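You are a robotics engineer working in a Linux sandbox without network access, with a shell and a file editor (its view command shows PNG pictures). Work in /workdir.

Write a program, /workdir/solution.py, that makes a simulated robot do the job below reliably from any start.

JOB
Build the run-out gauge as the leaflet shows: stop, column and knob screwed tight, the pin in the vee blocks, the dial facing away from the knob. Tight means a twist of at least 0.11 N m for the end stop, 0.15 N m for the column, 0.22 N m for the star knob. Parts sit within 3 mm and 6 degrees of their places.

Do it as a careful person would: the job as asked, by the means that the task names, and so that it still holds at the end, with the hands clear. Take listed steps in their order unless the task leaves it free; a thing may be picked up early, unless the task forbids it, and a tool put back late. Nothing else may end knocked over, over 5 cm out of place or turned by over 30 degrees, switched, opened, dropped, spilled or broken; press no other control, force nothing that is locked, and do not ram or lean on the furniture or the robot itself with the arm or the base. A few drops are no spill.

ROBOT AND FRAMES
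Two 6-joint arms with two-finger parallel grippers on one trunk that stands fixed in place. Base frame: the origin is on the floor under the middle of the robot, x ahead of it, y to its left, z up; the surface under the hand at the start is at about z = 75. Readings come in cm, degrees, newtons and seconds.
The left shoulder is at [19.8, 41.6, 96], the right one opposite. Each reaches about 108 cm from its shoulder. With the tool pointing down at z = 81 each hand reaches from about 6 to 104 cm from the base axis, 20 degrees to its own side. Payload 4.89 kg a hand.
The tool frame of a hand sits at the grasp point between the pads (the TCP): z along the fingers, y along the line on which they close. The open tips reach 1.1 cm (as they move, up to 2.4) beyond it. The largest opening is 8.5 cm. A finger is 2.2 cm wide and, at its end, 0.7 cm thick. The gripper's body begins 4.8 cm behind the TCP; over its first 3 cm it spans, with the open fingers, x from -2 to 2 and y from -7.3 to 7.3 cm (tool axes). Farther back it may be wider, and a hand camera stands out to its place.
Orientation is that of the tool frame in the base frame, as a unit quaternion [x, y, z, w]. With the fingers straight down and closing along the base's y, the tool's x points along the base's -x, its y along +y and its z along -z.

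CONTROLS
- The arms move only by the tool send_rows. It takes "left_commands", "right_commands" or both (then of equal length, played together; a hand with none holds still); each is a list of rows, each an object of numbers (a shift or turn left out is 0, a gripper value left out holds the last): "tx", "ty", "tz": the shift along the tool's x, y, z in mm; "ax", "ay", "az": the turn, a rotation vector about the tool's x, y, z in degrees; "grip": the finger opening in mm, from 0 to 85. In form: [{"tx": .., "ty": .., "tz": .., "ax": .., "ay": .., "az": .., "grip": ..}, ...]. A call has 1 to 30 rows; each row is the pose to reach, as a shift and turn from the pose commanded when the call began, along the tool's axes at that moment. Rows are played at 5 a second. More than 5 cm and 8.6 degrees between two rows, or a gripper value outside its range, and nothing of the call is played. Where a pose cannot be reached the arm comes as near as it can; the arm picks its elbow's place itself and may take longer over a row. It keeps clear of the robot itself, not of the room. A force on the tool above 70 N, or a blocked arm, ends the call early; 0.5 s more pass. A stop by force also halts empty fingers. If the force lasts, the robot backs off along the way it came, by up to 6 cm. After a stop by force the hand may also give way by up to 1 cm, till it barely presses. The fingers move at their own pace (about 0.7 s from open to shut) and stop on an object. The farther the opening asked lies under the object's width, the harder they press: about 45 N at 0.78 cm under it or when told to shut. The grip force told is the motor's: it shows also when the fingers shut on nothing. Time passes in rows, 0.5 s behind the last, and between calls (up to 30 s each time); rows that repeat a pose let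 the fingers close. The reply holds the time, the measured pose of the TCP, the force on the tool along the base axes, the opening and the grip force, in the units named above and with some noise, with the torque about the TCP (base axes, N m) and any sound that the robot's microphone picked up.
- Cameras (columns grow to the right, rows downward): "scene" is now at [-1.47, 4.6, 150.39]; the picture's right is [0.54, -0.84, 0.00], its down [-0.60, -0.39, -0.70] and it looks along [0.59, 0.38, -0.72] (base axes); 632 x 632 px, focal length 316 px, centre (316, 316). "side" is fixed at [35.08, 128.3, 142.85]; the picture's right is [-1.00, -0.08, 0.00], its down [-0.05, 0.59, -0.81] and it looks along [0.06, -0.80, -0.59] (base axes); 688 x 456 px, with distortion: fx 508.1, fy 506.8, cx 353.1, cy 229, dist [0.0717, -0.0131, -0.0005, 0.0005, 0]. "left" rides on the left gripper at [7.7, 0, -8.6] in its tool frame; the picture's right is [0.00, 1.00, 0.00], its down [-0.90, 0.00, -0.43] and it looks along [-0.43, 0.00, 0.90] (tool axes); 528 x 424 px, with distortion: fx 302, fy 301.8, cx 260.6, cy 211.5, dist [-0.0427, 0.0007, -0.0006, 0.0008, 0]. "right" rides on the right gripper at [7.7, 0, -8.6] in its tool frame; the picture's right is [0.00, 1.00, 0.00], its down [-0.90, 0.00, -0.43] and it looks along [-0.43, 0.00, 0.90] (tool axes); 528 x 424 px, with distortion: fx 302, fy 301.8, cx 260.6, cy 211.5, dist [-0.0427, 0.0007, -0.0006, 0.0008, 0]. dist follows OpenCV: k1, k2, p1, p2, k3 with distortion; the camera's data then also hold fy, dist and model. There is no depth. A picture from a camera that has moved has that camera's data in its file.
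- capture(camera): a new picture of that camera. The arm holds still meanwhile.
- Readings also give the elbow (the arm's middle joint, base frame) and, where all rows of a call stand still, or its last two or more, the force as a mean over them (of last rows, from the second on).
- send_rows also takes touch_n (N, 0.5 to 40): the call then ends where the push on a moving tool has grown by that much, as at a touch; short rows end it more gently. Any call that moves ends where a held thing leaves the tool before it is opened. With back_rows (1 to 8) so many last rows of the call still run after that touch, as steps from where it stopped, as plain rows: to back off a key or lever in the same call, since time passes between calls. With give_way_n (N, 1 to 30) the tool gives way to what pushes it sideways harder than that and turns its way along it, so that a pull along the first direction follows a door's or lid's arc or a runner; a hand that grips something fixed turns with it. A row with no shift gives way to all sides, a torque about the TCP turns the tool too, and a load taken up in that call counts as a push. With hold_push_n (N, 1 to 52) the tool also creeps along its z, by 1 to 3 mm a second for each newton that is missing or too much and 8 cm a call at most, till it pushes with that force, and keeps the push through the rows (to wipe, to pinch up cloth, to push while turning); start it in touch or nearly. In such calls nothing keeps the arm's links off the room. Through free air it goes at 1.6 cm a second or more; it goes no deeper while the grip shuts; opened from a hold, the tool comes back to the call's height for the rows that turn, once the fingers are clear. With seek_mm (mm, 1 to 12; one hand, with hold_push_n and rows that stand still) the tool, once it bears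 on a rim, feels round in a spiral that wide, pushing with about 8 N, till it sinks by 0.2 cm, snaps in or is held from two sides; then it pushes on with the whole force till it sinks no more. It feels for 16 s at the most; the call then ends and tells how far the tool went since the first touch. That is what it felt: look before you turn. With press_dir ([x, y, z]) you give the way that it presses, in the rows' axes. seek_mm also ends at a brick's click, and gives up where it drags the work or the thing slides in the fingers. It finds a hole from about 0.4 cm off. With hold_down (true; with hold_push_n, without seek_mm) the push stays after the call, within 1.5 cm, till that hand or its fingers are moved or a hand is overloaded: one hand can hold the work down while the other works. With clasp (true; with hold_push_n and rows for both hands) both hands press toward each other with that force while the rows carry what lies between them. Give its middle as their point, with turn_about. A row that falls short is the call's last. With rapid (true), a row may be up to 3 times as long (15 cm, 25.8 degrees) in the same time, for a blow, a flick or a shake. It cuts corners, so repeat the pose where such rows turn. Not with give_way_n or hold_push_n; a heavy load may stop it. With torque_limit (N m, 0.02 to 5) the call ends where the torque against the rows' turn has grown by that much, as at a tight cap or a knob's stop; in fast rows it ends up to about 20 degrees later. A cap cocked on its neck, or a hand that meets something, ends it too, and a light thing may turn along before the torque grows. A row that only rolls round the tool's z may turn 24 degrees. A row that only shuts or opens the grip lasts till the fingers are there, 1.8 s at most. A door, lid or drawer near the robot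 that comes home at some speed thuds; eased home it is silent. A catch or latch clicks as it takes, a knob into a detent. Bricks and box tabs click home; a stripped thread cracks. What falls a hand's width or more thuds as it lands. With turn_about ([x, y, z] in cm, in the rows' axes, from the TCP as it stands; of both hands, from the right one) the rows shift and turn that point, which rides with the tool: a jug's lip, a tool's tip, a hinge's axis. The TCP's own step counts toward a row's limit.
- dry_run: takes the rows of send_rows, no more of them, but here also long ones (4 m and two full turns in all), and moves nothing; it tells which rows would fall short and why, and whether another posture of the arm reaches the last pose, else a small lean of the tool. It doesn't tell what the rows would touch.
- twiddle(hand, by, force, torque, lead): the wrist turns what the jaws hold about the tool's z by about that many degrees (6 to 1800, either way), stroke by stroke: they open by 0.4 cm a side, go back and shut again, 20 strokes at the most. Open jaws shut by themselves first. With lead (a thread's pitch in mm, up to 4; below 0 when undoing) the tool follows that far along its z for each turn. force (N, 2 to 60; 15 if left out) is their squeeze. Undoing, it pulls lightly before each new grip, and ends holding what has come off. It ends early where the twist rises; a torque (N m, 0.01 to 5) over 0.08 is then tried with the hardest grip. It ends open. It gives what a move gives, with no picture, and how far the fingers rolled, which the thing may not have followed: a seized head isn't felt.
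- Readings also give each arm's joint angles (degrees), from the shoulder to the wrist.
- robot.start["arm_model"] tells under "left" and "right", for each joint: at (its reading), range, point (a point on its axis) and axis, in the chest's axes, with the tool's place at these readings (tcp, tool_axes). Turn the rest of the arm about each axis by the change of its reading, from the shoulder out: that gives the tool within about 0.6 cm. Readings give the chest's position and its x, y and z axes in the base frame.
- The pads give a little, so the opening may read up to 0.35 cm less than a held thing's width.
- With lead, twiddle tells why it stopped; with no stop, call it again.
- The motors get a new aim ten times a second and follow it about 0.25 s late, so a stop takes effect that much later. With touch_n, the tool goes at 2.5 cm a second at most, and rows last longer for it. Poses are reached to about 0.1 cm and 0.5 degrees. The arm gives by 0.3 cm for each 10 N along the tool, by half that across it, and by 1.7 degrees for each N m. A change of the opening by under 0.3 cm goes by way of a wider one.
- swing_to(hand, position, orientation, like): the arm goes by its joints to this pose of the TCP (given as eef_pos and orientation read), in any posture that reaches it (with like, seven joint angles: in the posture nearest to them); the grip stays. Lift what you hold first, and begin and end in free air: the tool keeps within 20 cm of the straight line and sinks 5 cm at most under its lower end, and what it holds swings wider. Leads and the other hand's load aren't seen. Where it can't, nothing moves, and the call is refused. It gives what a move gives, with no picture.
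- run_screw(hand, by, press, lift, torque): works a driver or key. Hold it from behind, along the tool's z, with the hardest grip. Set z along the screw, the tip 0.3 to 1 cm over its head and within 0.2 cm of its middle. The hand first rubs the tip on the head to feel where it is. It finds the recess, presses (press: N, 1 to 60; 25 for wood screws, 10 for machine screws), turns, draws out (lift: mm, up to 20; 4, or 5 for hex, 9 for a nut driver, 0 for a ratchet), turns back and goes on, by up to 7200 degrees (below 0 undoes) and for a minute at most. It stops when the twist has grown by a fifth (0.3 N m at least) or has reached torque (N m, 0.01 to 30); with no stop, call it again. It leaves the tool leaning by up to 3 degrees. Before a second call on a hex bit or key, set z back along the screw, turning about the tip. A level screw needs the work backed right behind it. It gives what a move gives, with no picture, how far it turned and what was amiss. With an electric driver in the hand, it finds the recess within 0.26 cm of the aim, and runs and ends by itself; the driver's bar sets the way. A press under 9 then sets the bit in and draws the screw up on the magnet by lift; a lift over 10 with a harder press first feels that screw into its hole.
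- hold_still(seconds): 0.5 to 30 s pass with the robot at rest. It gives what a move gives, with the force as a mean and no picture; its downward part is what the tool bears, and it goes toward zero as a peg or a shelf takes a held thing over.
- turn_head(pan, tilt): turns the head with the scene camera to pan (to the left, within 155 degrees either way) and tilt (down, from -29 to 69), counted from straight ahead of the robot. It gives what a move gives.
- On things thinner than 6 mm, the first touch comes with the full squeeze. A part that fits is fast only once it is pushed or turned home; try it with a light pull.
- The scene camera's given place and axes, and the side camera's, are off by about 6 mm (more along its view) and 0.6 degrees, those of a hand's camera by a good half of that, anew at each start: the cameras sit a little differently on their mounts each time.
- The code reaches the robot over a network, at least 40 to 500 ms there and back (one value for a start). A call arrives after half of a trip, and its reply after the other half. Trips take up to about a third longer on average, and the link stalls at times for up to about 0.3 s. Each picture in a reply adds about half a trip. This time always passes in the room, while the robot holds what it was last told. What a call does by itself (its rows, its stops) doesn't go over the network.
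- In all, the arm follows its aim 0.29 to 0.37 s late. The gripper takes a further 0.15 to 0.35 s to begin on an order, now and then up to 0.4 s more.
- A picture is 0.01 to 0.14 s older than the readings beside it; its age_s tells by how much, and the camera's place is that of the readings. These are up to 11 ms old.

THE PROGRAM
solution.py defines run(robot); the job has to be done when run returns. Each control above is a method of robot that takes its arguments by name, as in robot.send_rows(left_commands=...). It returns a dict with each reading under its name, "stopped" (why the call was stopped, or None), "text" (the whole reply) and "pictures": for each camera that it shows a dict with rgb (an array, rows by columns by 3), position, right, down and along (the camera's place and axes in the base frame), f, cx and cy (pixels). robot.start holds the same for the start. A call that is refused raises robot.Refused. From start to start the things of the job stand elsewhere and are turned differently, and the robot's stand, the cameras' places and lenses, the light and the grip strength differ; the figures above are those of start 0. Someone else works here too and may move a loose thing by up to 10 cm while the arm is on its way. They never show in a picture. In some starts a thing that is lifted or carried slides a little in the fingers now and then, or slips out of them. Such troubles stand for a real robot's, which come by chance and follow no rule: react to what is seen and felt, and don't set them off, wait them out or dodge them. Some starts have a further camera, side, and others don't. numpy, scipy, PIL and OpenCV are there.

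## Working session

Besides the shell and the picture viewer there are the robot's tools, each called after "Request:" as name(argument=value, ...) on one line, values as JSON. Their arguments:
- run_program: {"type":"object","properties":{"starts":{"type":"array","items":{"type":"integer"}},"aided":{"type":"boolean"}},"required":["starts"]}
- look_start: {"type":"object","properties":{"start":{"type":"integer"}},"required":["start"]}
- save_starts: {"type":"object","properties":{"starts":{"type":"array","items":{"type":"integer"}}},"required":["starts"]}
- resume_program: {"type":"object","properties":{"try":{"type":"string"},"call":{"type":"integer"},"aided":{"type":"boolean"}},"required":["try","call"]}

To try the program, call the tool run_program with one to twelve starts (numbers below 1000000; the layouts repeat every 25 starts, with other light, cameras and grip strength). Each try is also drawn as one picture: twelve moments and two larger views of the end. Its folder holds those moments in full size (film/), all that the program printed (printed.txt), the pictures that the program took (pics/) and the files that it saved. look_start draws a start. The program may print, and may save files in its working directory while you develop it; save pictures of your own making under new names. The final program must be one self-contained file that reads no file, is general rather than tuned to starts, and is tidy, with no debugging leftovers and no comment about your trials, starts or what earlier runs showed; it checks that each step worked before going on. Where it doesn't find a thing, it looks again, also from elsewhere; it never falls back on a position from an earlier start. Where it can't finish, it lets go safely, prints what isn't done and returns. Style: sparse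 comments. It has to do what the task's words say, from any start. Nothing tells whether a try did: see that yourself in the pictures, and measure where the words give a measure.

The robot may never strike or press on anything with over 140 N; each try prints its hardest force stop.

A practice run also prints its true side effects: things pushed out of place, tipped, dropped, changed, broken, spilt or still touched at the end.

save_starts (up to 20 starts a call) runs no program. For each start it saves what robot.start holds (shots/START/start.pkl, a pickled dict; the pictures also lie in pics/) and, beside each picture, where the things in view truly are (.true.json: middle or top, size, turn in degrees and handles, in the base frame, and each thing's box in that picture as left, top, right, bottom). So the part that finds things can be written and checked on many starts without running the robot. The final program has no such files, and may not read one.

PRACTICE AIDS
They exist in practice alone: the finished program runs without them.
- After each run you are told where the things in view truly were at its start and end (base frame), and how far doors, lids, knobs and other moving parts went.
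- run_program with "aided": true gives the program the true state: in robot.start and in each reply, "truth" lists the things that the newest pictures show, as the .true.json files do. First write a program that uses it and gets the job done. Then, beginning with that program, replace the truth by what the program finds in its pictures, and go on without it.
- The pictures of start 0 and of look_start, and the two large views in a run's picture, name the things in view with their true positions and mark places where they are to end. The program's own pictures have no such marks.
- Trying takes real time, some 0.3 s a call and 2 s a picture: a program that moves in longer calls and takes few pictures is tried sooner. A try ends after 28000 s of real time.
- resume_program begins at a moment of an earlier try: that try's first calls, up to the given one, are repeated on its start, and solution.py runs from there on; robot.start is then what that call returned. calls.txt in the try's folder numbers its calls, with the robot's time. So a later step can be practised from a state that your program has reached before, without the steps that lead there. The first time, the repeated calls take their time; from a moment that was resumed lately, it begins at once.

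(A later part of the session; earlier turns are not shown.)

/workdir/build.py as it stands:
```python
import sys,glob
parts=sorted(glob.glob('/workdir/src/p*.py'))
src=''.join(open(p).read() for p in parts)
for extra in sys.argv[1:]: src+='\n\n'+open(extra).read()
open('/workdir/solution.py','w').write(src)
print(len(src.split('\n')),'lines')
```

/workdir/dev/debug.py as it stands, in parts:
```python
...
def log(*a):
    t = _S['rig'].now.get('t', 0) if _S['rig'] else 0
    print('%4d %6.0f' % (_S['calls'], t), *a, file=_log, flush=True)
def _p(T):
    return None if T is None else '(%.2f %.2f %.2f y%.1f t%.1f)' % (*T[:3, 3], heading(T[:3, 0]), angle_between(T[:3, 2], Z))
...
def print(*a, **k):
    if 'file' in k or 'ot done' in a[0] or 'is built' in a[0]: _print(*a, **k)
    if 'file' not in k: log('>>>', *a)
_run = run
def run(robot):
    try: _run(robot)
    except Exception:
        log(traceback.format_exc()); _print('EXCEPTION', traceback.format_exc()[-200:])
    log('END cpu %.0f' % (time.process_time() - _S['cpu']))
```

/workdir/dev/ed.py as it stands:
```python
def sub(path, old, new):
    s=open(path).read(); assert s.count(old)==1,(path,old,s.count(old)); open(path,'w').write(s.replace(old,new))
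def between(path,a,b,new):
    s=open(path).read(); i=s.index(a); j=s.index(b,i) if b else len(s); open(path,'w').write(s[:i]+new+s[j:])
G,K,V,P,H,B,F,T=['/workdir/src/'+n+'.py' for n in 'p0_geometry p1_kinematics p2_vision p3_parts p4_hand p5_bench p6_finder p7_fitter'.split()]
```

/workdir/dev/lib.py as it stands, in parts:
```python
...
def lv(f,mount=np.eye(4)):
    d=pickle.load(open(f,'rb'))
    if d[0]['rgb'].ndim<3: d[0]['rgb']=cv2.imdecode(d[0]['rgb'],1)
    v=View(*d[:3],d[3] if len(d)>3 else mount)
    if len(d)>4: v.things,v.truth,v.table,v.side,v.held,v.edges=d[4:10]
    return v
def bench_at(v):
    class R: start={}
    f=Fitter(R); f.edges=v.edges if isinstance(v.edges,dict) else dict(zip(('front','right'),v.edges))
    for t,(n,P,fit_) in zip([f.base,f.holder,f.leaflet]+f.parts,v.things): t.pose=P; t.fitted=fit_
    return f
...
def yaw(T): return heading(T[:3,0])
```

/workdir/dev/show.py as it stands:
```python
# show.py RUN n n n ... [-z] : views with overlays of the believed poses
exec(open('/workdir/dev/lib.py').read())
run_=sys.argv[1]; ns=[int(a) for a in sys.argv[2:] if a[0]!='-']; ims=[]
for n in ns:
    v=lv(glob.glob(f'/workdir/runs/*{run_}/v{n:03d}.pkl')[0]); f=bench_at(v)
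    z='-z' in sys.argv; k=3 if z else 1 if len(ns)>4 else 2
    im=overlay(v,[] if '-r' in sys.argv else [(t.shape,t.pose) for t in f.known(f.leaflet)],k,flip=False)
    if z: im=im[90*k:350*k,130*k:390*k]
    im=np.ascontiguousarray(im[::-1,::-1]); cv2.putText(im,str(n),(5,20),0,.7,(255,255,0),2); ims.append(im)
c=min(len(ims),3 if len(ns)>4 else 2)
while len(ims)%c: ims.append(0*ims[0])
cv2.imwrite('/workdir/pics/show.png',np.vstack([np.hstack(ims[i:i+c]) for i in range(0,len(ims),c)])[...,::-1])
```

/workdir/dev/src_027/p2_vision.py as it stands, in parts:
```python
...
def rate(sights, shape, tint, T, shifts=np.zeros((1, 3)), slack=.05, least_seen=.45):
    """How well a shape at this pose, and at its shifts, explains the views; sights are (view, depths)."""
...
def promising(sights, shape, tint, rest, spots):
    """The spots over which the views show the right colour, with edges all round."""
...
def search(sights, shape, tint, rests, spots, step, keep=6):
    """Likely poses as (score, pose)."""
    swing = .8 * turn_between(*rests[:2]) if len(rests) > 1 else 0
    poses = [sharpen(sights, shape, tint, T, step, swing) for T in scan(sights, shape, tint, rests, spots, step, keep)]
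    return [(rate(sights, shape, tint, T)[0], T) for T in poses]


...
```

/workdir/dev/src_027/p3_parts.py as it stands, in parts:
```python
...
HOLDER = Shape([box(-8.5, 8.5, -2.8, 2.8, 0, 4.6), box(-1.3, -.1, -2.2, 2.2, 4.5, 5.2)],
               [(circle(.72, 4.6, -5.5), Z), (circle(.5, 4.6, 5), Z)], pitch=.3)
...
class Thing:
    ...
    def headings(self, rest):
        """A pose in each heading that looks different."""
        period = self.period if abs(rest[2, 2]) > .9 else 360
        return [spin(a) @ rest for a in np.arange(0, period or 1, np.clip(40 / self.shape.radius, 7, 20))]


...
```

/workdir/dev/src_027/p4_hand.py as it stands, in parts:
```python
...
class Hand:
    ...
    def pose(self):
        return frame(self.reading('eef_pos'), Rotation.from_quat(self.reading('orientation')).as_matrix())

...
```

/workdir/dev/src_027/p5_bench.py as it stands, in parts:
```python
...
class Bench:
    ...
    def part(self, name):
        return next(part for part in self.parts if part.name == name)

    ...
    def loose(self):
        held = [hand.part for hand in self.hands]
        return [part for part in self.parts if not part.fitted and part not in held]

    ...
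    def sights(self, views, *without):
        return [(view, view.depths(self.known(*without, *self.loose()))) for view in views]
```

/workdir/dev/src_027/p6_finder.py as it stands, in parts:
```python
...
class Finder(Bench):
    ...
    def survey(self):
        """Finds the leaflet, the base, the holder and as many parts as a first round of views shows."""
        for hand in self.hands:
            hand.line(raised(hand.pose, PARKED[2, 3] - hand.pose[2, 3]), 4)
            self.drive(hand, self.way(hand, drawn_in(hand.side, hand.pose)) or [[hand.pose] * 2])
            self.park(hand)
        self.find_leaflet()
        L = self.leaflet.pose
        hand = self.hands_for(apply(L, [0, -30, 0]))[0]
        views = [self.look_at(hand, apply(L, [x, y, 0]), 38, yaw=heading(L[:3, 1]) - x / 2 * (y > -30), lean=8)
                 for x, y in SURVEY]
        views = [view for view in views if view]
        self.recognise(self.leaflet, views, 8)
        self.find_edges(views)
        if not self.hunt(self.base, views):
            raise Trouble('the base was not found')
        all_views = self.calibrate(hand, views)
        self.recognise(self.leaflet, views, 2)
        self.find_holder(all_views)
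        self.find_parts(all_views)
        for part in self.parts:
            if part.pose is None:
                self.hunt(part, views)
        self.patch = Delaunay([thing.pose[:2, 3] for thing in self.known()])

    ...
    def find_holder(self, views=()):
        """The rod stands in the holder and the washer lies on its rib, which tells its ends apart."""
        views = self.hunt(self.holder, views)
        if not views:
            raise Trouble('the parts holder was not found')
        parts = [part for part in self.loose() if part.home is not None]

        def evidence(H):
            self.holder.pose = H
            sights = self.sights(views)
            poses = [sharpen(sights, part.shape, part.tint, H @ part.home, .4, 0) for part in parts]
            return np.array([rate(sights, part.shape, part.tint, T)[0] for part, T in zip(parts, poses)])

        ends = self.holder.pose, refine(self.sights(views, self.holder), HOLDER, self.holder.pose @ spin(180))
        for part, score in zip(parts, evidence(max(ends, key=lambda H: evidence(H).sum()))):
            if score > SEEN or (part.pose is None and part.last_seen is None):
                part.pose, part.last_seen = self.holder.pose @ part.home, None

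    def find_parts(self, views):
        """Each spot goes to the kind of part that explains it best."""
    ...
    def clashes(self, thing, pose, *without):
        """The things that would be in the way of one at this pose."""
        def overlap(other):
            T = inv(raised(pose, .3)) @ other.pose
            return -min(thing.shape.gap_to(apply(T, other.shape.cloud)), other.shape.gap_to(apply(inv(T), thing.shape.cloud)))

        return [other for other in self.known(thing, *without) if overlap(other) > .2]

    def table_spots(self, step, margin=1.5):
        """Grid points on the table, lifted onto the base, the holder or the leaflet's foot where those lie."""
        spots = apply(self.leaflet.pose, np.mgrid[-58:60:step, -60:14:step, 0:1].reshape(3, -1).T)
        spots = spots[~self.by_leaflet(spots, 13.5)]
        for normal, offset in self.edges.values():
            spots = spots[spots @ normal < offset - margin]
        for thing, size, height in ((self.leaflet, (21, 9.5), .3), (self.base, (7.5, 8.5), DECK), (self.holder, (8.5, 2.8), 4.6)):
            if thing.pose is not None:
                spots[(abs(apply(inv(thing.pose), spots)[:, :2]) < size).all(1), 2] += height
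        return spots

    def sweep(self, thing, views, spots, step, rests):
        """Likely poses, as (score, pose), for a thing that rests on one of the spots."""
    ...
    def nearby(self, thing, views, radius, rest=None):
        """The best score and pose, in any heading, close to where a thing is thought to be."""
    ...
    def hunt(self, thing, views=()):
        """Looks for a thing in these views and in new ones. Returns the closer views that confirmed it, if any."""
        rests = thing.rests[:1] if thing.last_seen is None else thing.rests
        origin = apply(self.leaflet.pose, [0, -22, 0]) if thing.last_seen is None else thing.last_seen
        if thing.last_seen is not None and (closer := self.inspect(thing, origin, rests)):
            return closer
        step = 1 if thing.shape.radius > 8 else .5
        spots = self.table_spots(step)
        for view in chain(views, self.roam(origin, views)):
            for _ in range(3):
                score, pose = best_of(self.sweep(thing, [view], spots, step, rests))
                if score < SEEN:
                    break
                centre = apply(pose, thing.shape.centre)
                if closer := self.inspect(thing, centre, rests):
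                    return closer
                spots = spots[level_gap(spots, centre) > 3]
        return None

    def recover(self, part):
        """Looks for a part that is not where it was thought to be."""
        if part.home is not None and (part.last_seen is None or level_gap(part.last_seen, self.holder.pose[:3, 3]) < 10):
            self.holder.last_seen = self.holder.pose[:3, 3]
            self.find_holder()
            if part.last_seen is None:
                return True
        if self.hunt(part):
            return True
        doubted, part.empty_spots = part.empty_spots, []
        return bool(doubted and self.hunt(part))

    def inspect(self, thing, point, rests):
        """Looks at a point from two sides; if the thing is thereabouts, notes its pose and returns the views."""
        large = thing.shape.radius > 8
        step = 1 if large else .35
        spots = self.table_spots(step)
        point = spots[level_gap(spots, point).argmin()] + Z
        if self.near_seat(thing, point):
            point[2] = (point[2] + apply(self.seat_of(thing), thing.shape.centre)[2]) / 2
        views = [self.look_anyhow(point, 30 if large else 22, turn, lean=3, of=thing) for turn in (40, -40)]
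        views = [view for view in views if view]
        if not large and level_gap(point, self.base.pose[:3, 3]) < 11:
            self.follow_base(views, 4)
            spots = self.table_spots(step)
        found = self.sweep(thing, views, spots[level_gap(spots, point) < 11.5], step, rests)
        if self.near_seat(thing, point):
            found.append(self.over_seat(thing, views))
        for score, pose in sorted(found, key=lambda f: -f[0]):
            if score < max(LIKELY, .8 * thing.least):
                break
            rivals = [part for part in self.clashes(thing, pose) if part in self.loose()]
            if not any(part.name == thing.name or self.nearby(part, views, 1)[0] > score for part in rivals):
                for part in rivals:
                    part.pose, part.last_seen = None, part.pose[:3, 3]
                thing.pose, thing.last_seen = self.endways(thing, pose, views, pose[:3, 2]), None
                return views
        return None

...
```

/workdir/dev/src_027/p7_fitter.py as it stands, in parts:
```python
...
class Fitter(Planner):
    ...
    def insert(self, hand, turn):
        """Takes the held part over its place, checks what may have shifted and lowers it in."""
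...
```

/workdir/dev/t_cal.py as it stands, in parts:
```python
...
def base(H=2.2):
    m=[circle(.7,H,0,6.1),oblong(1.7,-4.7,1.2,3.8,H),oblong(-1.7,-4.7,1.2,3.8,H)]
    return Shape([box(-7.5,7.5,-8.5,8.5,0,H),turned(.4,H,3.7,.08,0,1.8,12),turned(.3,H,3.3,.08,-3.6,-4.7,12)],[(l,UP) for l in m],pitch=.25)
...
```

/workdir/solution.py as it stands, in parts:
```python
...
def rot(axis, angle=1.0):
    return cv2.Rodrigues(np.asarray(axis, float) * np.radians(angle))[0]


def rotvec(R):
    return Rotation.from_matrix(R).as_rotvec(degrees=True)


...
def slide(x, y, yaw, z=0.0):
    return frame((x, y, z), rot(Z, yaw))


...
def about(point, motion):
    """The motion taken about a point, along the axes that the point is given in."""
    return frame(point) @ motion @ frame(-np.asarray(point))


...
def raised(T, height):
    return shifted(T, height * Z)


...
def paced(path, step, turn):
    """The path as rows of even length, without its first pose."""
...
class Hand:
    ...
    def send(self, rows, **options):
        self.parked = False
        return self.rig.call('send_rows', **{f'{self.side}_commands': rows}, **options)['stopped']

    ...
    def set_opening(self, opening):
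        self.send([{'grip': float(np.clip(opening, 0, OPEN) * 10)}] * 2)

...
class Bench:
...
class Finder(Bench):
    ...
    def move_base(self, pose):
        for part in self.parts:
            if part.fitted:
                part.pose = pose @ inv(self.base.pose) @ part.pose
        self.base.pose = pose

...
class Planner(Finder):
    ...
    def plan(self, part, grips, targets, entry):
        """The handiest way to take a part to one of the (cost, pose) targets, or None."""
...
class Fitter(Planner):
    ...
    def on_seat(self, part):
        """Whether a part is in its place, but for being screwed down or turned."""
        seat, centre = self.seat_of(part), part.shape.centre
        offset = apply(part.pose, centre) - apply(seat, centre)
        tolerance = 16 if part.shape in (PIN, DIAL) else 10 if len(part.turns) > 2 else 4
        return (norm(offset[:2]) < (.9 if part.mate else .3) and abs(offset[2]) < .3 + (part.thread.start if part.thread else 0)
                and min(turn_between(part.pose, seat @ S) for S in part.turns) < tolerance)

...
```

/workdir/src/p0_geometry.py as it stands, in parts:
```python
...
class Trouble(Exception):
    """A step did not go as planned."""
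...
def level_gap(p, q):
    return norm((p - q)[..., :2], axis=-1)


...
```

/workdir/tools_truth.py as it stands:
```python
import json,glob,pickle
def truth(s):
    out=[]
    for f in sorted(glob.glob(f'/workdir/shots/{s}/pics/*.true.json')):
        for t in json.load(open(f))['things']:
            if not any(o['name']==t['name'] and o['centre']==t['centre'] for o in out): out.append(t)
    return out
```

```bash
cd /workdir && python3 - <<'E'
import sys; sys.path.insert(0,'dev')
from ed import *
sub(F,"""    def table_spots(self, step, margin=1.5):
        \"\"\"Grid points on the table, lifted onto the base, the holder or the leaflet's foot where those lie.\"\"\"""","""    def table_spots(self, step, margin=1.5, sought=None):
        \"\"\"Grid points on the table, lifted onto the base, the holder or the leaflet's foot where those lie.\"\"\"""")
sub(F,"""            if thing.pose is not None:
                spots[(abs(""","""            if thing.pose is not None and thing is not sought:
                spots[(abs(""")
sub(F,"""        spots = self.table_spots(step)
        for view in chain(""","""        spots = self.table_spots(step, sought=thing)
        for view in chain(""")
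sub(F,"""        spots = self.table_spots(step)
        point = spots[level_gap""","""        spots = self.table_spots(step, sought=thing)
        point = spots[level_gap""")
sub(F,"""            self.holder.last_seen = self.holder.pose[:3, 3]
            self.find_holder()
            if part.last_seen is None:
                return True""","""            self.holder.last_seen = self.holder.pose[:3, 3]
            if self.find_holder() and part.last_seen is None:
                return True""")
sub(F,"""        views = self.hunt(self.holder, views)
        if not views:
            raise Trouble('the parts holder was not found')""","""        views = self.hunt(self.holder, views)
        if not views:
            return False""")
sub(F,"""                part.pose, part.last_seen = self.holder.pose @ part.home, None
""","""                part.pose, part.last_seen = self.holder.pose @ part.home, None
        return True
""")
sub(F,"""        self.find_holder(all_views)
""","""        if not self.find_holder(all_views):
            raise Trouble('the parts holder was not found')
""")
E
cat > /tmp/th.py <<'E'
exec(open('/workdir/dev/lib.py').read())
vs=[lv('/workdir/runs/027_start74/v%03d.pkl'%n) for n in (46,47)]
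f=bench_at(vs[0]); it=iter(vs)
f.look_anyhow=lambda *a,**k: next(it)
rod=f.part('guide rod'); rod.pose=None; rod.last_seen=np.array([56.14,-21.93,88.13])
print(f.recover(rod), f.holder.pose[:3,3], yaw(f.holder.pose), rod.pose, rod.last_seen, f.part('washer').pose)
E
python3 /tmp/th.py; grep -h -A12 "left the tool" runs/027_start74/log.txt | grep -E ">>>|inspect" | cut -c1-170 | head; awk '/==== PART column/{f=1} /==== PART guide/{f=0} f' runs/027_start74/log.txt | grep -v " view " | cut -c1-190
```

```text
  80    144 >>> With the end stop: stopped in row 10 (right hand): the held thing left the tool; the commanded pose is now the measured one.
  87    154   inspect end stop [ 68.86 -15.73  85.04] True (62.91 -9.37 75.00 y1.3 t0.0)
 151    366 >>> With the column: stopped in row 10 (left hand): the held thing left the tool; the commanded pose is now the measured one.
 158    377   inspect column [91.35  4.23 82.55] True (94.04 12.24 76.20 y49.6 t90.0)
 206    594 >>> With the guide rod: stopped in row 8 (right hand): the held thing left the tool; the commanded pose is now the measured one.
 213    604   inspect parts holder [ 52.9  -26.41  75.  ] False (52.90 -26.41 75.00 y-125.0 t0.0)
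 222    615   inspect parts holder [ 48.02 -33.43  77.6 ] False (52.90 -26.41 75.00 y-125.0 t0.0)
 110    294 ==== PART column (96.92 20.14 75.00 y-3.5 t0.0) seat (73.98 -21.09 77.50 y51.4 t0.0) cpu 31
 110    294   plan left grip 0 tilt 15 (96.86 20.18 79.19 y-33.5 t165.0) seat (73.98 -21.09 77.50 y-53.6 t0.0)
 142    347   base (75.31 -22.16 75.00 y51.4 t0.0) -> (75.38 -22.12 75.00 y51.4 t0.0)
 142    347 CAL left 10 [ 0.12 -0.19  0.9 ] [ 0.11 -0.12  0.11] (75.38 -22.12 75.00 y51.4 t0.0)
 145    354   nearby column r 1.2 score 0.62 0.62 (96.92 20.14 75.00 y-3.5 t0.0) -> (96.88 20.16 75.00 y-2.7 t0.0) 
 145    354   plan left grip 0 tilt 15 (96.82 20.20 79.19 y-32.7 t165.0) seat (74.05 -21.06 77.50 y-53.6 t0.0)
 147    359     send_rows {'touch_n': 8} |  | pos [96.68, 20.2, 79.77] F [0.0, -0.1, -1.1] M [-0.01, 0.04, 0.0] gap 3.83
 149    362   took column gap 2.40 F [-0.4 -0.3  0.1] grip 39.0
 151    366     send_rows {} | row 10 (left): the held thing left the tool | pos [91.35, 4.23, 82.55] F [0.4, 0.3, 0.2] M [0.02, -0.05, 0.04] gap 0.0
 151    366 >>> With the column: stopped in row 10 (left hand): the held thing left the tool; the commanded pose is now the measured one.
 158    377   sweep column [38, 39] ['0.39 (94.04 12.24 76.20 y49.6 t90.0)', '0.33 (91.98 9.82 76.20 y-130.5 t90.0)', '0.17 (95.14 13.65 76.20 y50.6 t90.0)']
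 158    377   inspect column [91.35  4.23 82.55] True (94.04 12.24 76.20 y49.6 t90.0)
 158    377   plan left grip 1 tilt 45 (90.06 7.56 78.09 y49.6 t135.0) seat (74.05 -21.06 77.50 y141.4 t0.0)
 161    383   nearby column r 1.2 score 0.52 0.52 (94.04 12.24 76.20 y49.6 t90.0) -> (93.98 12.26 76.20 y49.6 t90.0) 
 161    383   nearby column r 1.2 score 0.52 0.52 (94.04 12.24 76.20 y49.6 t90.0) -> (93.98 12.26 76.20 y49.6 t90.0) 
 161    383   nearby column r 1.2 score 0.52 0.52 (94.04 12.24 76.20 y49.6 t90.0) -> (93.98 12.26 76.20 y49.6 t90.0) 
 161    383   plan left grip 1 tilt 45 (90.00 7.59 78.09 y49.6 t135.0) seat (74.05 -21.06 77.50 y141.4 t0.0)
 163    389     send_rows {'touch_n': 8} |  | pos [89.8, 7.22, 78.45] F [0.8, 0.0, -0.5] M [0.0, 0.0, 0.0] gap 2.61
 165    391   took column gap 1.21 F [0.6 0.6 0.2] grip 39.2
 169    399   load [0. 0. 0.] turn 0.0 gap 1.21 score 0.28 
 169    399   base score 0.53 exposure 0.67 True
 174    406     send_rows {'touch_n': 3.5} | row 7 (left): TOUCH | pos [72.6, -19.92, 84.62] F [0.1, -0.1, -2.6] M [0.0, -0.01, 0.0] gap 1.21
 174    406   lowered (74.06 -21.08 78.53 y141.4 t0.2) short 0.52
 175    424     send_rows {'seek_mm': 4, 'hold_push_n': 8, 'press_dir': [0.71, -0.0, 0.7]} |  | pos [72.54, -19.89, 83.96] F [8.1, -8.7, 6.0] M [-0.17, -0.07, -0.03] gap 1.13
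 175    424       TEXT the left tool went since the first touch: [-0.01, 0.05, -0.07]
 175    424   felt -0.14
 175    424   inserted (74.11 -21.20 77.93 y140.4 t2.0) seat (74.05 -21.06 77.50 y51.4 t0.0)
 179    430   confirm column [42] score 0.42 (74.11 -21.20 78.00 y141.4 t0.0) -> (74.09 -21.08 78.00 y139.0 t0.0) 
 179    430   stroke right tilt 0 (74.05 -21.06 81.99 y111.4 t180.0) -> (74.05 -21.06 78.00 y141.4 t0.0)
 184    449   confirm column [43] score 0.47 (74.05 -21.06 78.00 y141.4 t0.0) -> (73.96 -21.08 78.00 y138.3 t0.0) 
 184    449   stroke right tilt 0 (74.05 -21.06 81.99 y108.3 t180.0) -> (74.05 -21.06 78.00 y138.3 t0.0)
 186    454     send_rows {'touch_n': 8} |  | pos [74.21, -21.01, 82.54] F [-1.2, 0.7, 0.4] M [0.02, -0.03, -0.02] gap 3.79
 192    461   took column gap 2.38 F [-4.6 -1.3  1.5] grip 38.9
 193    526     twiddle {'hand': 'right', 'by': 1800, 'lead': 1.25, 'torque': 0.4} |  | pos [73.95, -21.09, 81.73] F [-0.4, -0.4, -0.4] M [0.01, -0.02, 0.0] gap 3.7
 193    526       TEXT fingers rolled: 970.0 strokes: 6
 194    575     twiddle {'hand': 'right', 'by': 1800, 'lead': 1.25, 'torque': 0.4} | the twist at the wrist rose to the torque asked for | pos [73.97, -21.08, 81.59] F [-0.5, -1.0, -0.1] M [
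 194    575       TEXT fingers rolled: 459.0 strokes: 5
 198    581   confirm column [44] score 0.60 (74.05 -21.06 77.50 y51.4 t0.0) -> (73.95 -21.08 77.50 y81.8 t0.0) 
 198    581 >>> The column is in place.Traceback (most recent call last):
  File "/workdir/src/p6_finder.py", line 323, in roam
    view = self.look_anyhow(target, 30, turn, lean=6)
  File "/tmp/th.py", line 4, in <lambda>
    f.look_anyhow=lambda *a,**k: next(it)
                                 ~~~~^^^^
StopIteration

The above exception was the direct cause of the following exception:

Traceback (most recent call last):
  File "/tmp/th.py", line 6, in <module>
    print(f.recover(rod), f.holder.pose[:3,3], yaw(f.holder.pose), rod.pose, rod.last_seen, f.part('washer').pose)
          ~~~~~~~~~^^^^^
  File "/workdir/src/p6_finder.py", line 262, in recover
    if self.find_holder() and part.last_seen is None:
       ~~~~~~~~~~~~~~~~^^
  File "/workdir/src/p6_finder.py", line 104, in find_holder
    views = self.hunt(self.holder, views)
  File "/workdir/src/p6_finder.py", line 247, in hunt
    for view in chain(views, self.roam(origin, views)):
                ~~~~~^^^^^^^^^^^^^^^^^^^^^^^^^^^^^^^^^
RuntimeError: generator raised StopIteration
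```

```bash
cd /workdir && cat > /tmp/th.py <<'E'
exec(open('/workdir/dev/lib.py').read())
for pair in ((46,47),(49,50),(51,52),(55,56)):
    vs=[lv('/workdir/runs/027_start74/v%03d.pkl'%n) for n in pair]
    f=bench_at(vs[0]); it=iter(vs)
    f.look_anyhow=lambda *a,**k: next(it)
    rod=f.part('guide rod'); rod.pose=None; rod.last_seen=np.array([56.14,-21.93,88.13])
    H=f.holder; H.last_seen=H.pose[:3,3]
    sp=f.table_spots(1,sought=H); sp=sp[level_gap(sp,H.pose[:3,3])<11.5]
    S=f.sights(vs,H)
    print(pair,'rate at known',rate(S,HOLDER,'wood',H.pose), 'promising',len(promising(S,HOLDER,'wood',H.rests[0],sp)), [(round(s,2),T[:3,3],round(yaw(T)),[c.name for c in f.clashes(H,T)]) for s,T in search(S,HOLDER,'wood',H.headings(H.rests[0]),promising(S,HOLDER,'wood',H.rests[0],sp),1,keep=4)])
    print('  sweep',[(round(s,2),T[:3,3]) for s,T in f.sweep(H,vs,sp,1,H.rests)], 'nearby', f.nearby(f.part('washer'),vs,1)[0])
E
python3 /tmp/th.py; python3 dev/show.py 027_start74 46 47
```

```text
(46, 47) rate at known [0.42] promising 147 [(np.float64(0.4), array([ 52.91, -26.42,  75.  ]), -125, ['washer']), (np.float64(0.26), array([ 52.91, -26.42,  75.  ]), 55, ['washer']), (np.float64(0.11), array([ 48.23, -33.14,  75.  ]), 55, []), (np.float64(0.13), array([ 57.51, -19.82,  75.  ]), -125, [])]
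  sweep [(np.float64(0.4), array([ 52.91, -26.42,  75.  ])), (np.float64(0.26), array([ 52.91, -26.42,  75.  ])), (np.float64(0.11), array([ 48.23, -33.14,  75.  ])), (np.float64(0.13), array([ 57.51, -19.82,  75.  ]))] nearby 0.5802283541927281
(49, 50) rate at known [0.31] promising 154 [(np.float64(0.26), array([ 52.93, -26.43,  75.  ]), 55, ['washer']), (np.float64(0.37), array([ 52.9 , -26.47,  75.  ]), -125, ['washer']), (np.float64(0.08), array([ 57.44, -19.94,  75.  ]), 55, []), (np.float64(0.13), array([ 48.05, -33.32,  75.  ]), 55, [])]
  sweep [(np.float64(0.26), array([ 52.93, -26.43,  75.  ])), (np.float64(0.37), array([ 52.9 , -26.47,  75.  ])), (np.float64(0.08), array([ 57.44, -19.94,  75.  ])), (np.float64(0.13), array([ 48.05, -33.32,  75.  ]))] nearby 0.5220038995163375
(51, 52) rate at known [0.39] promising 146 [(np.float64(0.39), array([ 52.91, -26.41,  75.  ]), -125, ['washer']), (np.float64(0.31), array([ 52.91, -26.39,  75.  ]), 55, ['washer']), (np.float64(0.1), array([ 48.19, -33.15,  75.  ]), 55, []), (np.float64(0.12), array([ 57.49, -19.83,  75.  ]), -125, [])]
  sweep [(np.float64(0.39), array([ 52.91, -26.41,  75.  ])), (np.float64(0.31), array([ 52.91, -26.39,  75.  ])), (np.float64(0.1), array([ 48.19, -33.15,  75.  ])), (np.float64(0.12), array([ 57.49, -19.83,  75.  ]))] nearby 0.5670163860371183
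(55, 56) rate at known [0.38] promising 143 [(np.float64(0.36), array([ 52.91, -26.4 ,  75.  ]), -125, ['washer']), (np.float64(0.22), array([ 52.92, -26.38,  75.  ]), 55, ['washer']), (np.float64(0.12), array([ 48.24, -33.11,  75.  ]), 55, []), (np.float64(0.13), array([ 55.18, -23.14,  75.  ]), -125, [])]
  sweep [(np.float64(0.36), array([ 52.91, -26.4 ,  75.  ])), (np.float64(0.22), array([ 52.92, -26.38,  75.  ])), (np.float64(0.12), array([ 48.24, -33.11,  75.  ])), (np.float64(0.13), array([ 55.18, -23.14,  75.  ]))] nearby 0.661519947008163
```

View /workdir/pics/show.png

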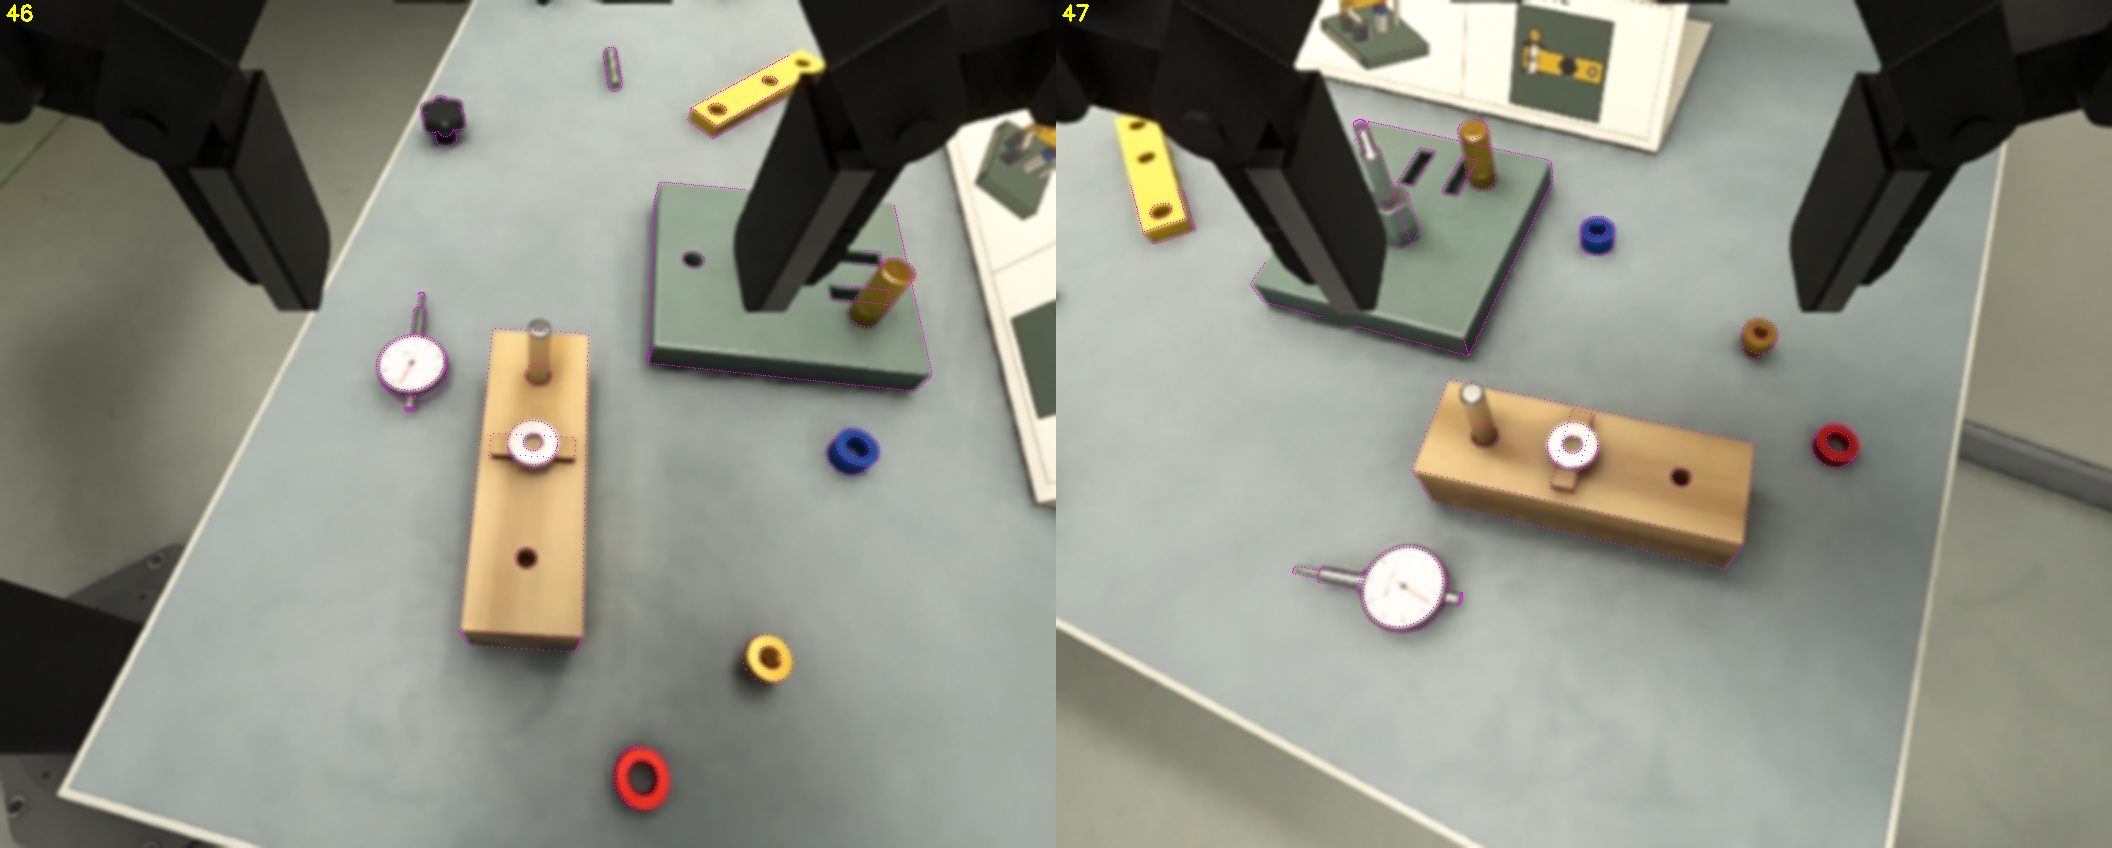

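```bash
cd /workdir && python3 - <<'E'
import sys; sys.path.insert(0,'dev')
from ed import *
sub(F,"rivals = [part for part in self.clashes(thing, pose) if part in self.loose()]","rivals = [] if large else [part for part in self.clashes(thing, pose) if part in self.loose()]")
s=open('dev/debug.py').read()
s=s.replace("""_run = run
def run(robot):
""","""_run = run
def run(robot):
    import sys, linecache
    hit, M, me = set(), sys.monitoring, _run.__code__.co_filename
    def line(code, n):
        if code.co_filename == me: hit.add(n)
        return M.DISABLE
    try: M.use_tool_id(4, 'cov'); M.register_callback(4, M.events.LINE, line); M.set_events(4, M.events.LINE); M.restart_events()
    except Exception as e: log('no coverage', e)
""")
s=s.replace("""    log('END cpu""","""    pickle.dump(hit, open('cov.pkl', 'wb'))
    log('END cpu""")
open('dev/debug.py','w').write(s)
E
cat > /tmp/th.py <<'E'
exec(open('/workdir/dev/lib.py').read())
for pair in ((46,47),(49,50),(51,52),(55,56)):
  for keep in (0,1):
    vs=[lv('/workdir/runs/027_start74/v%03d.pkl'%n) for n in pair]
    f=bench_at(vs[0]); it=iter(vs)
    f.look_anyhow=lambda *a,**k: next(it)
    rod=f.part('guide rod'); rod.pose=f.holder.pose@rod.home if keep else None; rod.last_seen=np.array([56.14,-21.93,88.13])
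    print(f.recover(rod), f.holder.pose[:3,3], round(yaw(f.holder.pose)), rod.pose[:3,3], rod.last_seen, f.part('washer').pose[:3,3])
E
python3 /tmp/th.py
for d in runs/0{1,2}*_start*; do [ -f $d/log.txt ] && grep -B12 "left the tool" $d/log.txt | grep -E "took|send_rows.*left the tool" | awk -v d=$d '/took/{t=$2; n=$4" "$5} /left the tool/{if(t) print d, n, $2-t, "s", $7; t=0}' ; done | head -60
echo; grep -h "no longer where\|shut on nothing" runs/0{1,2}*/log.txt | cut -c13-100 | sort | uniq -c
```

```text
True [ 52.91 -26.42  75.  ] -125 [ 56.05 -21.91  75.4 ] None [ 53.31 -25.85  80.2 ]
True [ 52.91 -26.42  75.  ] -125 [ 56.05 -21.91  75.4 ] None [ 53.31 -25.85  80.2 ]
True [ 52.9  -26.47  75.  ] -125 [ 56.05 -21.95  75.4 ] None [ 53.3  -25.89  80.2 ]
True [ 52.9  -26.47  75.  ] -125 [ 56.05 -21.95  75.4 ] None [ 53.3  -25.89  80.2 ]
True [ 52.91 -26.41  75.  ] -125 [ 56.06 -21.9   75.4 ] None [ 53.31 -25.83  80.2 ]
True [ 52.91 -26.41  75.  ] -125 [ 56.06 -21.9   75.4 ] None [ 53.31 -25.83  80.2 ]
True [ 52.91 -26.4   75.  ] -125 [ 56.06 -21.89  75.4 ] None [ 53.31 -25.83  80.2 ]
True [ 52.91 -26.4   75.  ] -125 [ 56.06 -21.89  75.4 ] None [ 53.31 -25.83  80.2 ]
runs/013_start0 end stop 5 s 12
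runs/013_start0 end stop 10 s 1
runs/014_start2 end stop 47 s 4
runs/014_start2 gauge arm 6 s 9
runs/017_start3 washer gap 6 s 14
runs/020_start10 dial indicator 8 s 22
runs/020_start2 column gap 4 s 7
runs/021_start23 column gap 10 s 6
runs/021_start23 column gap 8 s 8
runs/021_start23 column gap 8 s 8
runs/021_start23 column gap 7 s 5
runs/021_start23 column gap 7 s 8
runs/021_start23 column gap 8 s 5
runs/021_start23 column gap 7 s 5
runs/021_start23 column gap 7 s 4
runs/021_start23 column gap 6 s 4
runs/021_start8 setting pin 486 s row
runs/023_start26 end stop 4 s 7
runs/023_start26 washer gap 4 s 9
runs/023_start29 dial indicator 5 s 17
runs/023_start34 gauge arm 4 s 9
runs/023_start42 guide rod 9 s 1
runs/023_start43 end stop 5 s 10
runs/023_start43 thick spacer 4 s 8
runs/023_start43 gauge arm 4 s 1
runs/027_start74 end stop 4 s 10
runs/027_start74 column gap 4 s 10
runs/027_start74 guide rod 2 s 8

      3 >>> With the column: it is no longer where it was.
      2 >>> With the dial indicator: it is no longer where it was.
      5 >>> With the end stop: it is no longer where it was.
      2 >>> With the gauge arm: it is no longer where it was.
      3 >>> With the gauge arm: the fingers shut on nothing.
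      5 >>> With the guide rod: it is no longer where it was.
      5 >>> With the setting pin: it is no longer where it was.
      3 >>> With the setting pin: the fingers shut on nothing.
      1 >>> With the stem bush: the fingers shut on nothing.
      3 >>> With the thick spacer: the fingers shut on nothing.
```

```bash
cd /workdir && grep ">>>" runs/023_*/log.txt runs/027_start77/log.txt | grep -v "is in place\|is built" | cut -c6-150; echo; grep -H "no longer where" runs/01[3-9]*/log.txt runs/02[0-2]*/log.txt | cut -c6-120; cat runs/023_start26/printed.txt | head
```

```text
023_start25/log.txt: 314    820 >>> With the gauge arm: the fingers shut on nothing.
023_start26/log.txt:  89    162 >>> With the end stop: stopped in row 7 (left hand): the held thing left the tool; the commanded pose is now the 
023_start26/log.txt: 350    812 >>> With the washer: stopped in row 9 (left hand): the held thing left the tool; the commanded pose is now the me
023_start29/log.txt: 463   1240 >>> With the dial indicator: stopped in row 17 (right hand): the held thing left the tool; the commanded pose is 
023_start29/log.txt: 683   1828 >>> Stopped: the dial indicator could not be found.
023_start29/log.txt: 684   1832 >>> Not done: dial indicator
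023_start32/log.txt: 412   1112 >>> With the dial indicator: the arm fell short.
023_start32/log.txt: 530   1315 >>> The dial indicator needs another go.
023_start33/log.txt: 400   1173 >>> With the dial indicator: there is no room to work on it.
023_start33/log.txt: 415   1246 >>> With the dial indicator: the fingers met something.
023_start33/log.txt: 428   1298 >>> With the dial indicator: the fingers met something.
023_start33/log.txt: 442   1355 >>> With the dial indicator: the fingers met something.
023_start34/log.txt: 317    768 >>> With the gauge arm: stopped in row 9 (left hand): the held thing left the tool; the commanded pose is now the
023_start38/log.txt: 332    865 >>> With the gauge arm: the fingers shut on nothing.
023_start42/log.txt: 143    458 >>> With the guide rod: it is no longer held right.
023_start42/log.txt: 173    512 >>> With the guide rod: it did not stay where it was put.
023_start43/log.txt:  79    161 >>> With the end stop: stopped in row 10 (right hand): the held thing left the tool; the commanded pose is now th
023_start43/log.txt: 298    804 >>> With the thick spacer: stopped in row 8 (right hand): the held thing left the tool; the commanded pose is now
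023_start43/log.txt: 314    832 >>> With the thick spacer: the fingers shut on nothing.
023_start43/log.txt: 388    977 >>> With the gauge arm: stopped in row 1 (right hand): the held thing left the tool; the commanded pose is now th
023_start45/log.txt: 264    654 >>> With the thick spacer: the fingers shut on nothing.

013_start1/log.txt: 134    506 >>> With the guide rod: it is no longer where it was.
013_start2/log.txt: 196    680 >>> With the guide rod: it is no longer where it was.
013_start4/log.txt: 145    538 >>> With the guide rod: it is no longer where it was.
013_start5/log.txt: 137    512 >>> With the guide rod: it is no longer where it was.
013_start7/log.txt: 118    529 >>> With the guide rod: it is no longer where it was.
014_start0/log.txt: 281    966 >>> With the gauge arm: it is no longer where it was.
015_start9/log.txt: 320   1087 >>> With the gauge arm: it is no longer where it was.
017_start2/log.txt: 588   1682 >>> With the dial indicator: it is no longer where it was.
017_start8/log.txt: 461   1467 >>> With the dial indicator: it is no longer where it was.
021_start23/log.txt: 215    520 >>> With the column: it is no longer where it was.
021_start8/log.txt: 266    886 >>> With the setting pin: it is no longer where it was.
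021_start8/log.txt: 275    932 >>> With the setting pin: it is no longer where it was.
021_start8/log.txt: 289   1021 >>> With the setting pin: it is no longer where it was.
021_start8/log.txt: 476   1498 >>> With the setting pin: it is no longer where it was.
021_start8/log.txt: 499   1604 >>> With the setting pin: it is no longer where it was.
The gauge is built.
```

```bash
cd /workdir && cat > dev/stress.py <<'E'
# dev only: lets parts fall now and then, and spoils the remembered places of the base and the holder
import random
_dropped, _spoilt = set(), set()
_drive = Bench.drive
def _may_drop(part, p):
    if part and part.name not in _dropped and len(_dropped) < 4 and random.random() < p:
        _dropped.add(part.name); return True
def _drive_drop(self, hand, way, opening=None):
    if _S['calls'] > 1150: raise RuntimeError('too long')
    part = hand.part
    poses = [T for stretch in way for T in paced(stretch, 2.4, 6) + [stretch[-1]]]
    if len(poses) > 7 and _may_drop(part, .2):
        k = random.randrange(1, min(len(poses) - 2, 15))
        start, rows = hand.pose, []
        for j, T in enumerate(poses[:k + 5]):
            step = inv(start) @ T
            row = dict(zip(('tx', 'ty', 'tz', 'ax', 'ay', 'az'), np.r_[step[:3, 3] * 10, rotvec(step[:3, :3])].tolist()))
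            rows.append(dict(row, grip=float(hand.gap * 10 + 10)) if j >= k else row)
        hand.send(rows)
        hand.set_opening(0)
        log('>>> INJECTED drop', part.name, _p(poses[k]))
        raise Trouble('the held thing left the tool')
    return _drive(self, hand, way, opening)
Bench.drive = _drive_drop
_take = Fitter.take
def _take_drop(self, part, plan):
    _take(self, part, plan)
    if not self.on_seat(part) and _may_drop(part, .3 if part.home is not None else .1):
        hand, h = plan.hand, random.uniform(1, 5.5)
        hand.line(raised(hand.pose, h), .6); hand.set_opening(hand.gap + .8); hand.line(raised(hand.pose, 3), .6); hand.set_opening(0)
        log('>>> INJECTED slip', part.name, h)
        raise Trouble('the held thing left the tool')
Fitter.take = _take_drop
_fit_part = Fitter.fit_part
def _spoil(self, part):
    def motion(P):
        return about(P[:3, 3], slide(*(rot(Z, random.uniform(0, 360)) @ X * random.uniform(4, 9))[:2], random.uniform(-15, 15)))
    if part.home is not None and 'holder' not in _spoilt and random.random() < .3:
        _spoilt.add('holder'); M = motion(self.holder.pose)
        for t in [self.holder] + [p for p in self.loose() if p.home is not None and p.pose is not None]: t.pose = M @ t.pose
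        log('>>> INJECTED holder', _p(self.holder.pose))
    if self.parts.index(part) < 1 and 'base' not in _spoilt and random.random() < .4:
        _spoilt.add('base'); self.move_base(motion(self.base.pose) @ self.base.pose)
        log('>>> INJECTED base', _p(self.base.pose))
    return _fit_part(self, part)
Fitter.fit_part = _spoil
E
python3 build.py dev/debug.py dev/stress.py && rm -rf dev/src_027 && cp -r src dev/src_028 && cat > dev/lint.py <<'E'
# undefined names and call arity, roughly
import ast,builtins,sys,symtable
src=open('/workdir/solution.py').read(); ns={}; exec(compile(src,'s','exec'),ns) if 'log.txt' not in src else None
top=symtable.symtable(src,'s','exec'); G={s.get_name() for s in top.get_symbols() if s.is_assigned() or s.is_imported()}|set(dir(builtins)); used=set()
def walk(t):
    for s in t.get_symbols():
        if s.is_global() and s.is_referenced():
            used.add(s.get_name())
            if s.get_name() not in G: print('undefined',s.get_name(),t.get_name())
    for c in t.get_children(): walk(c)
walk(top); print('unused',sorted(n for n in G-used-set(dir(builtins)) if not any(s.get_name()==n and s.is_referenced() for s in top.get_symbols())))
E
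python3 dev/lint.py
```

```text
2238 lines
unused ['trunk']
```

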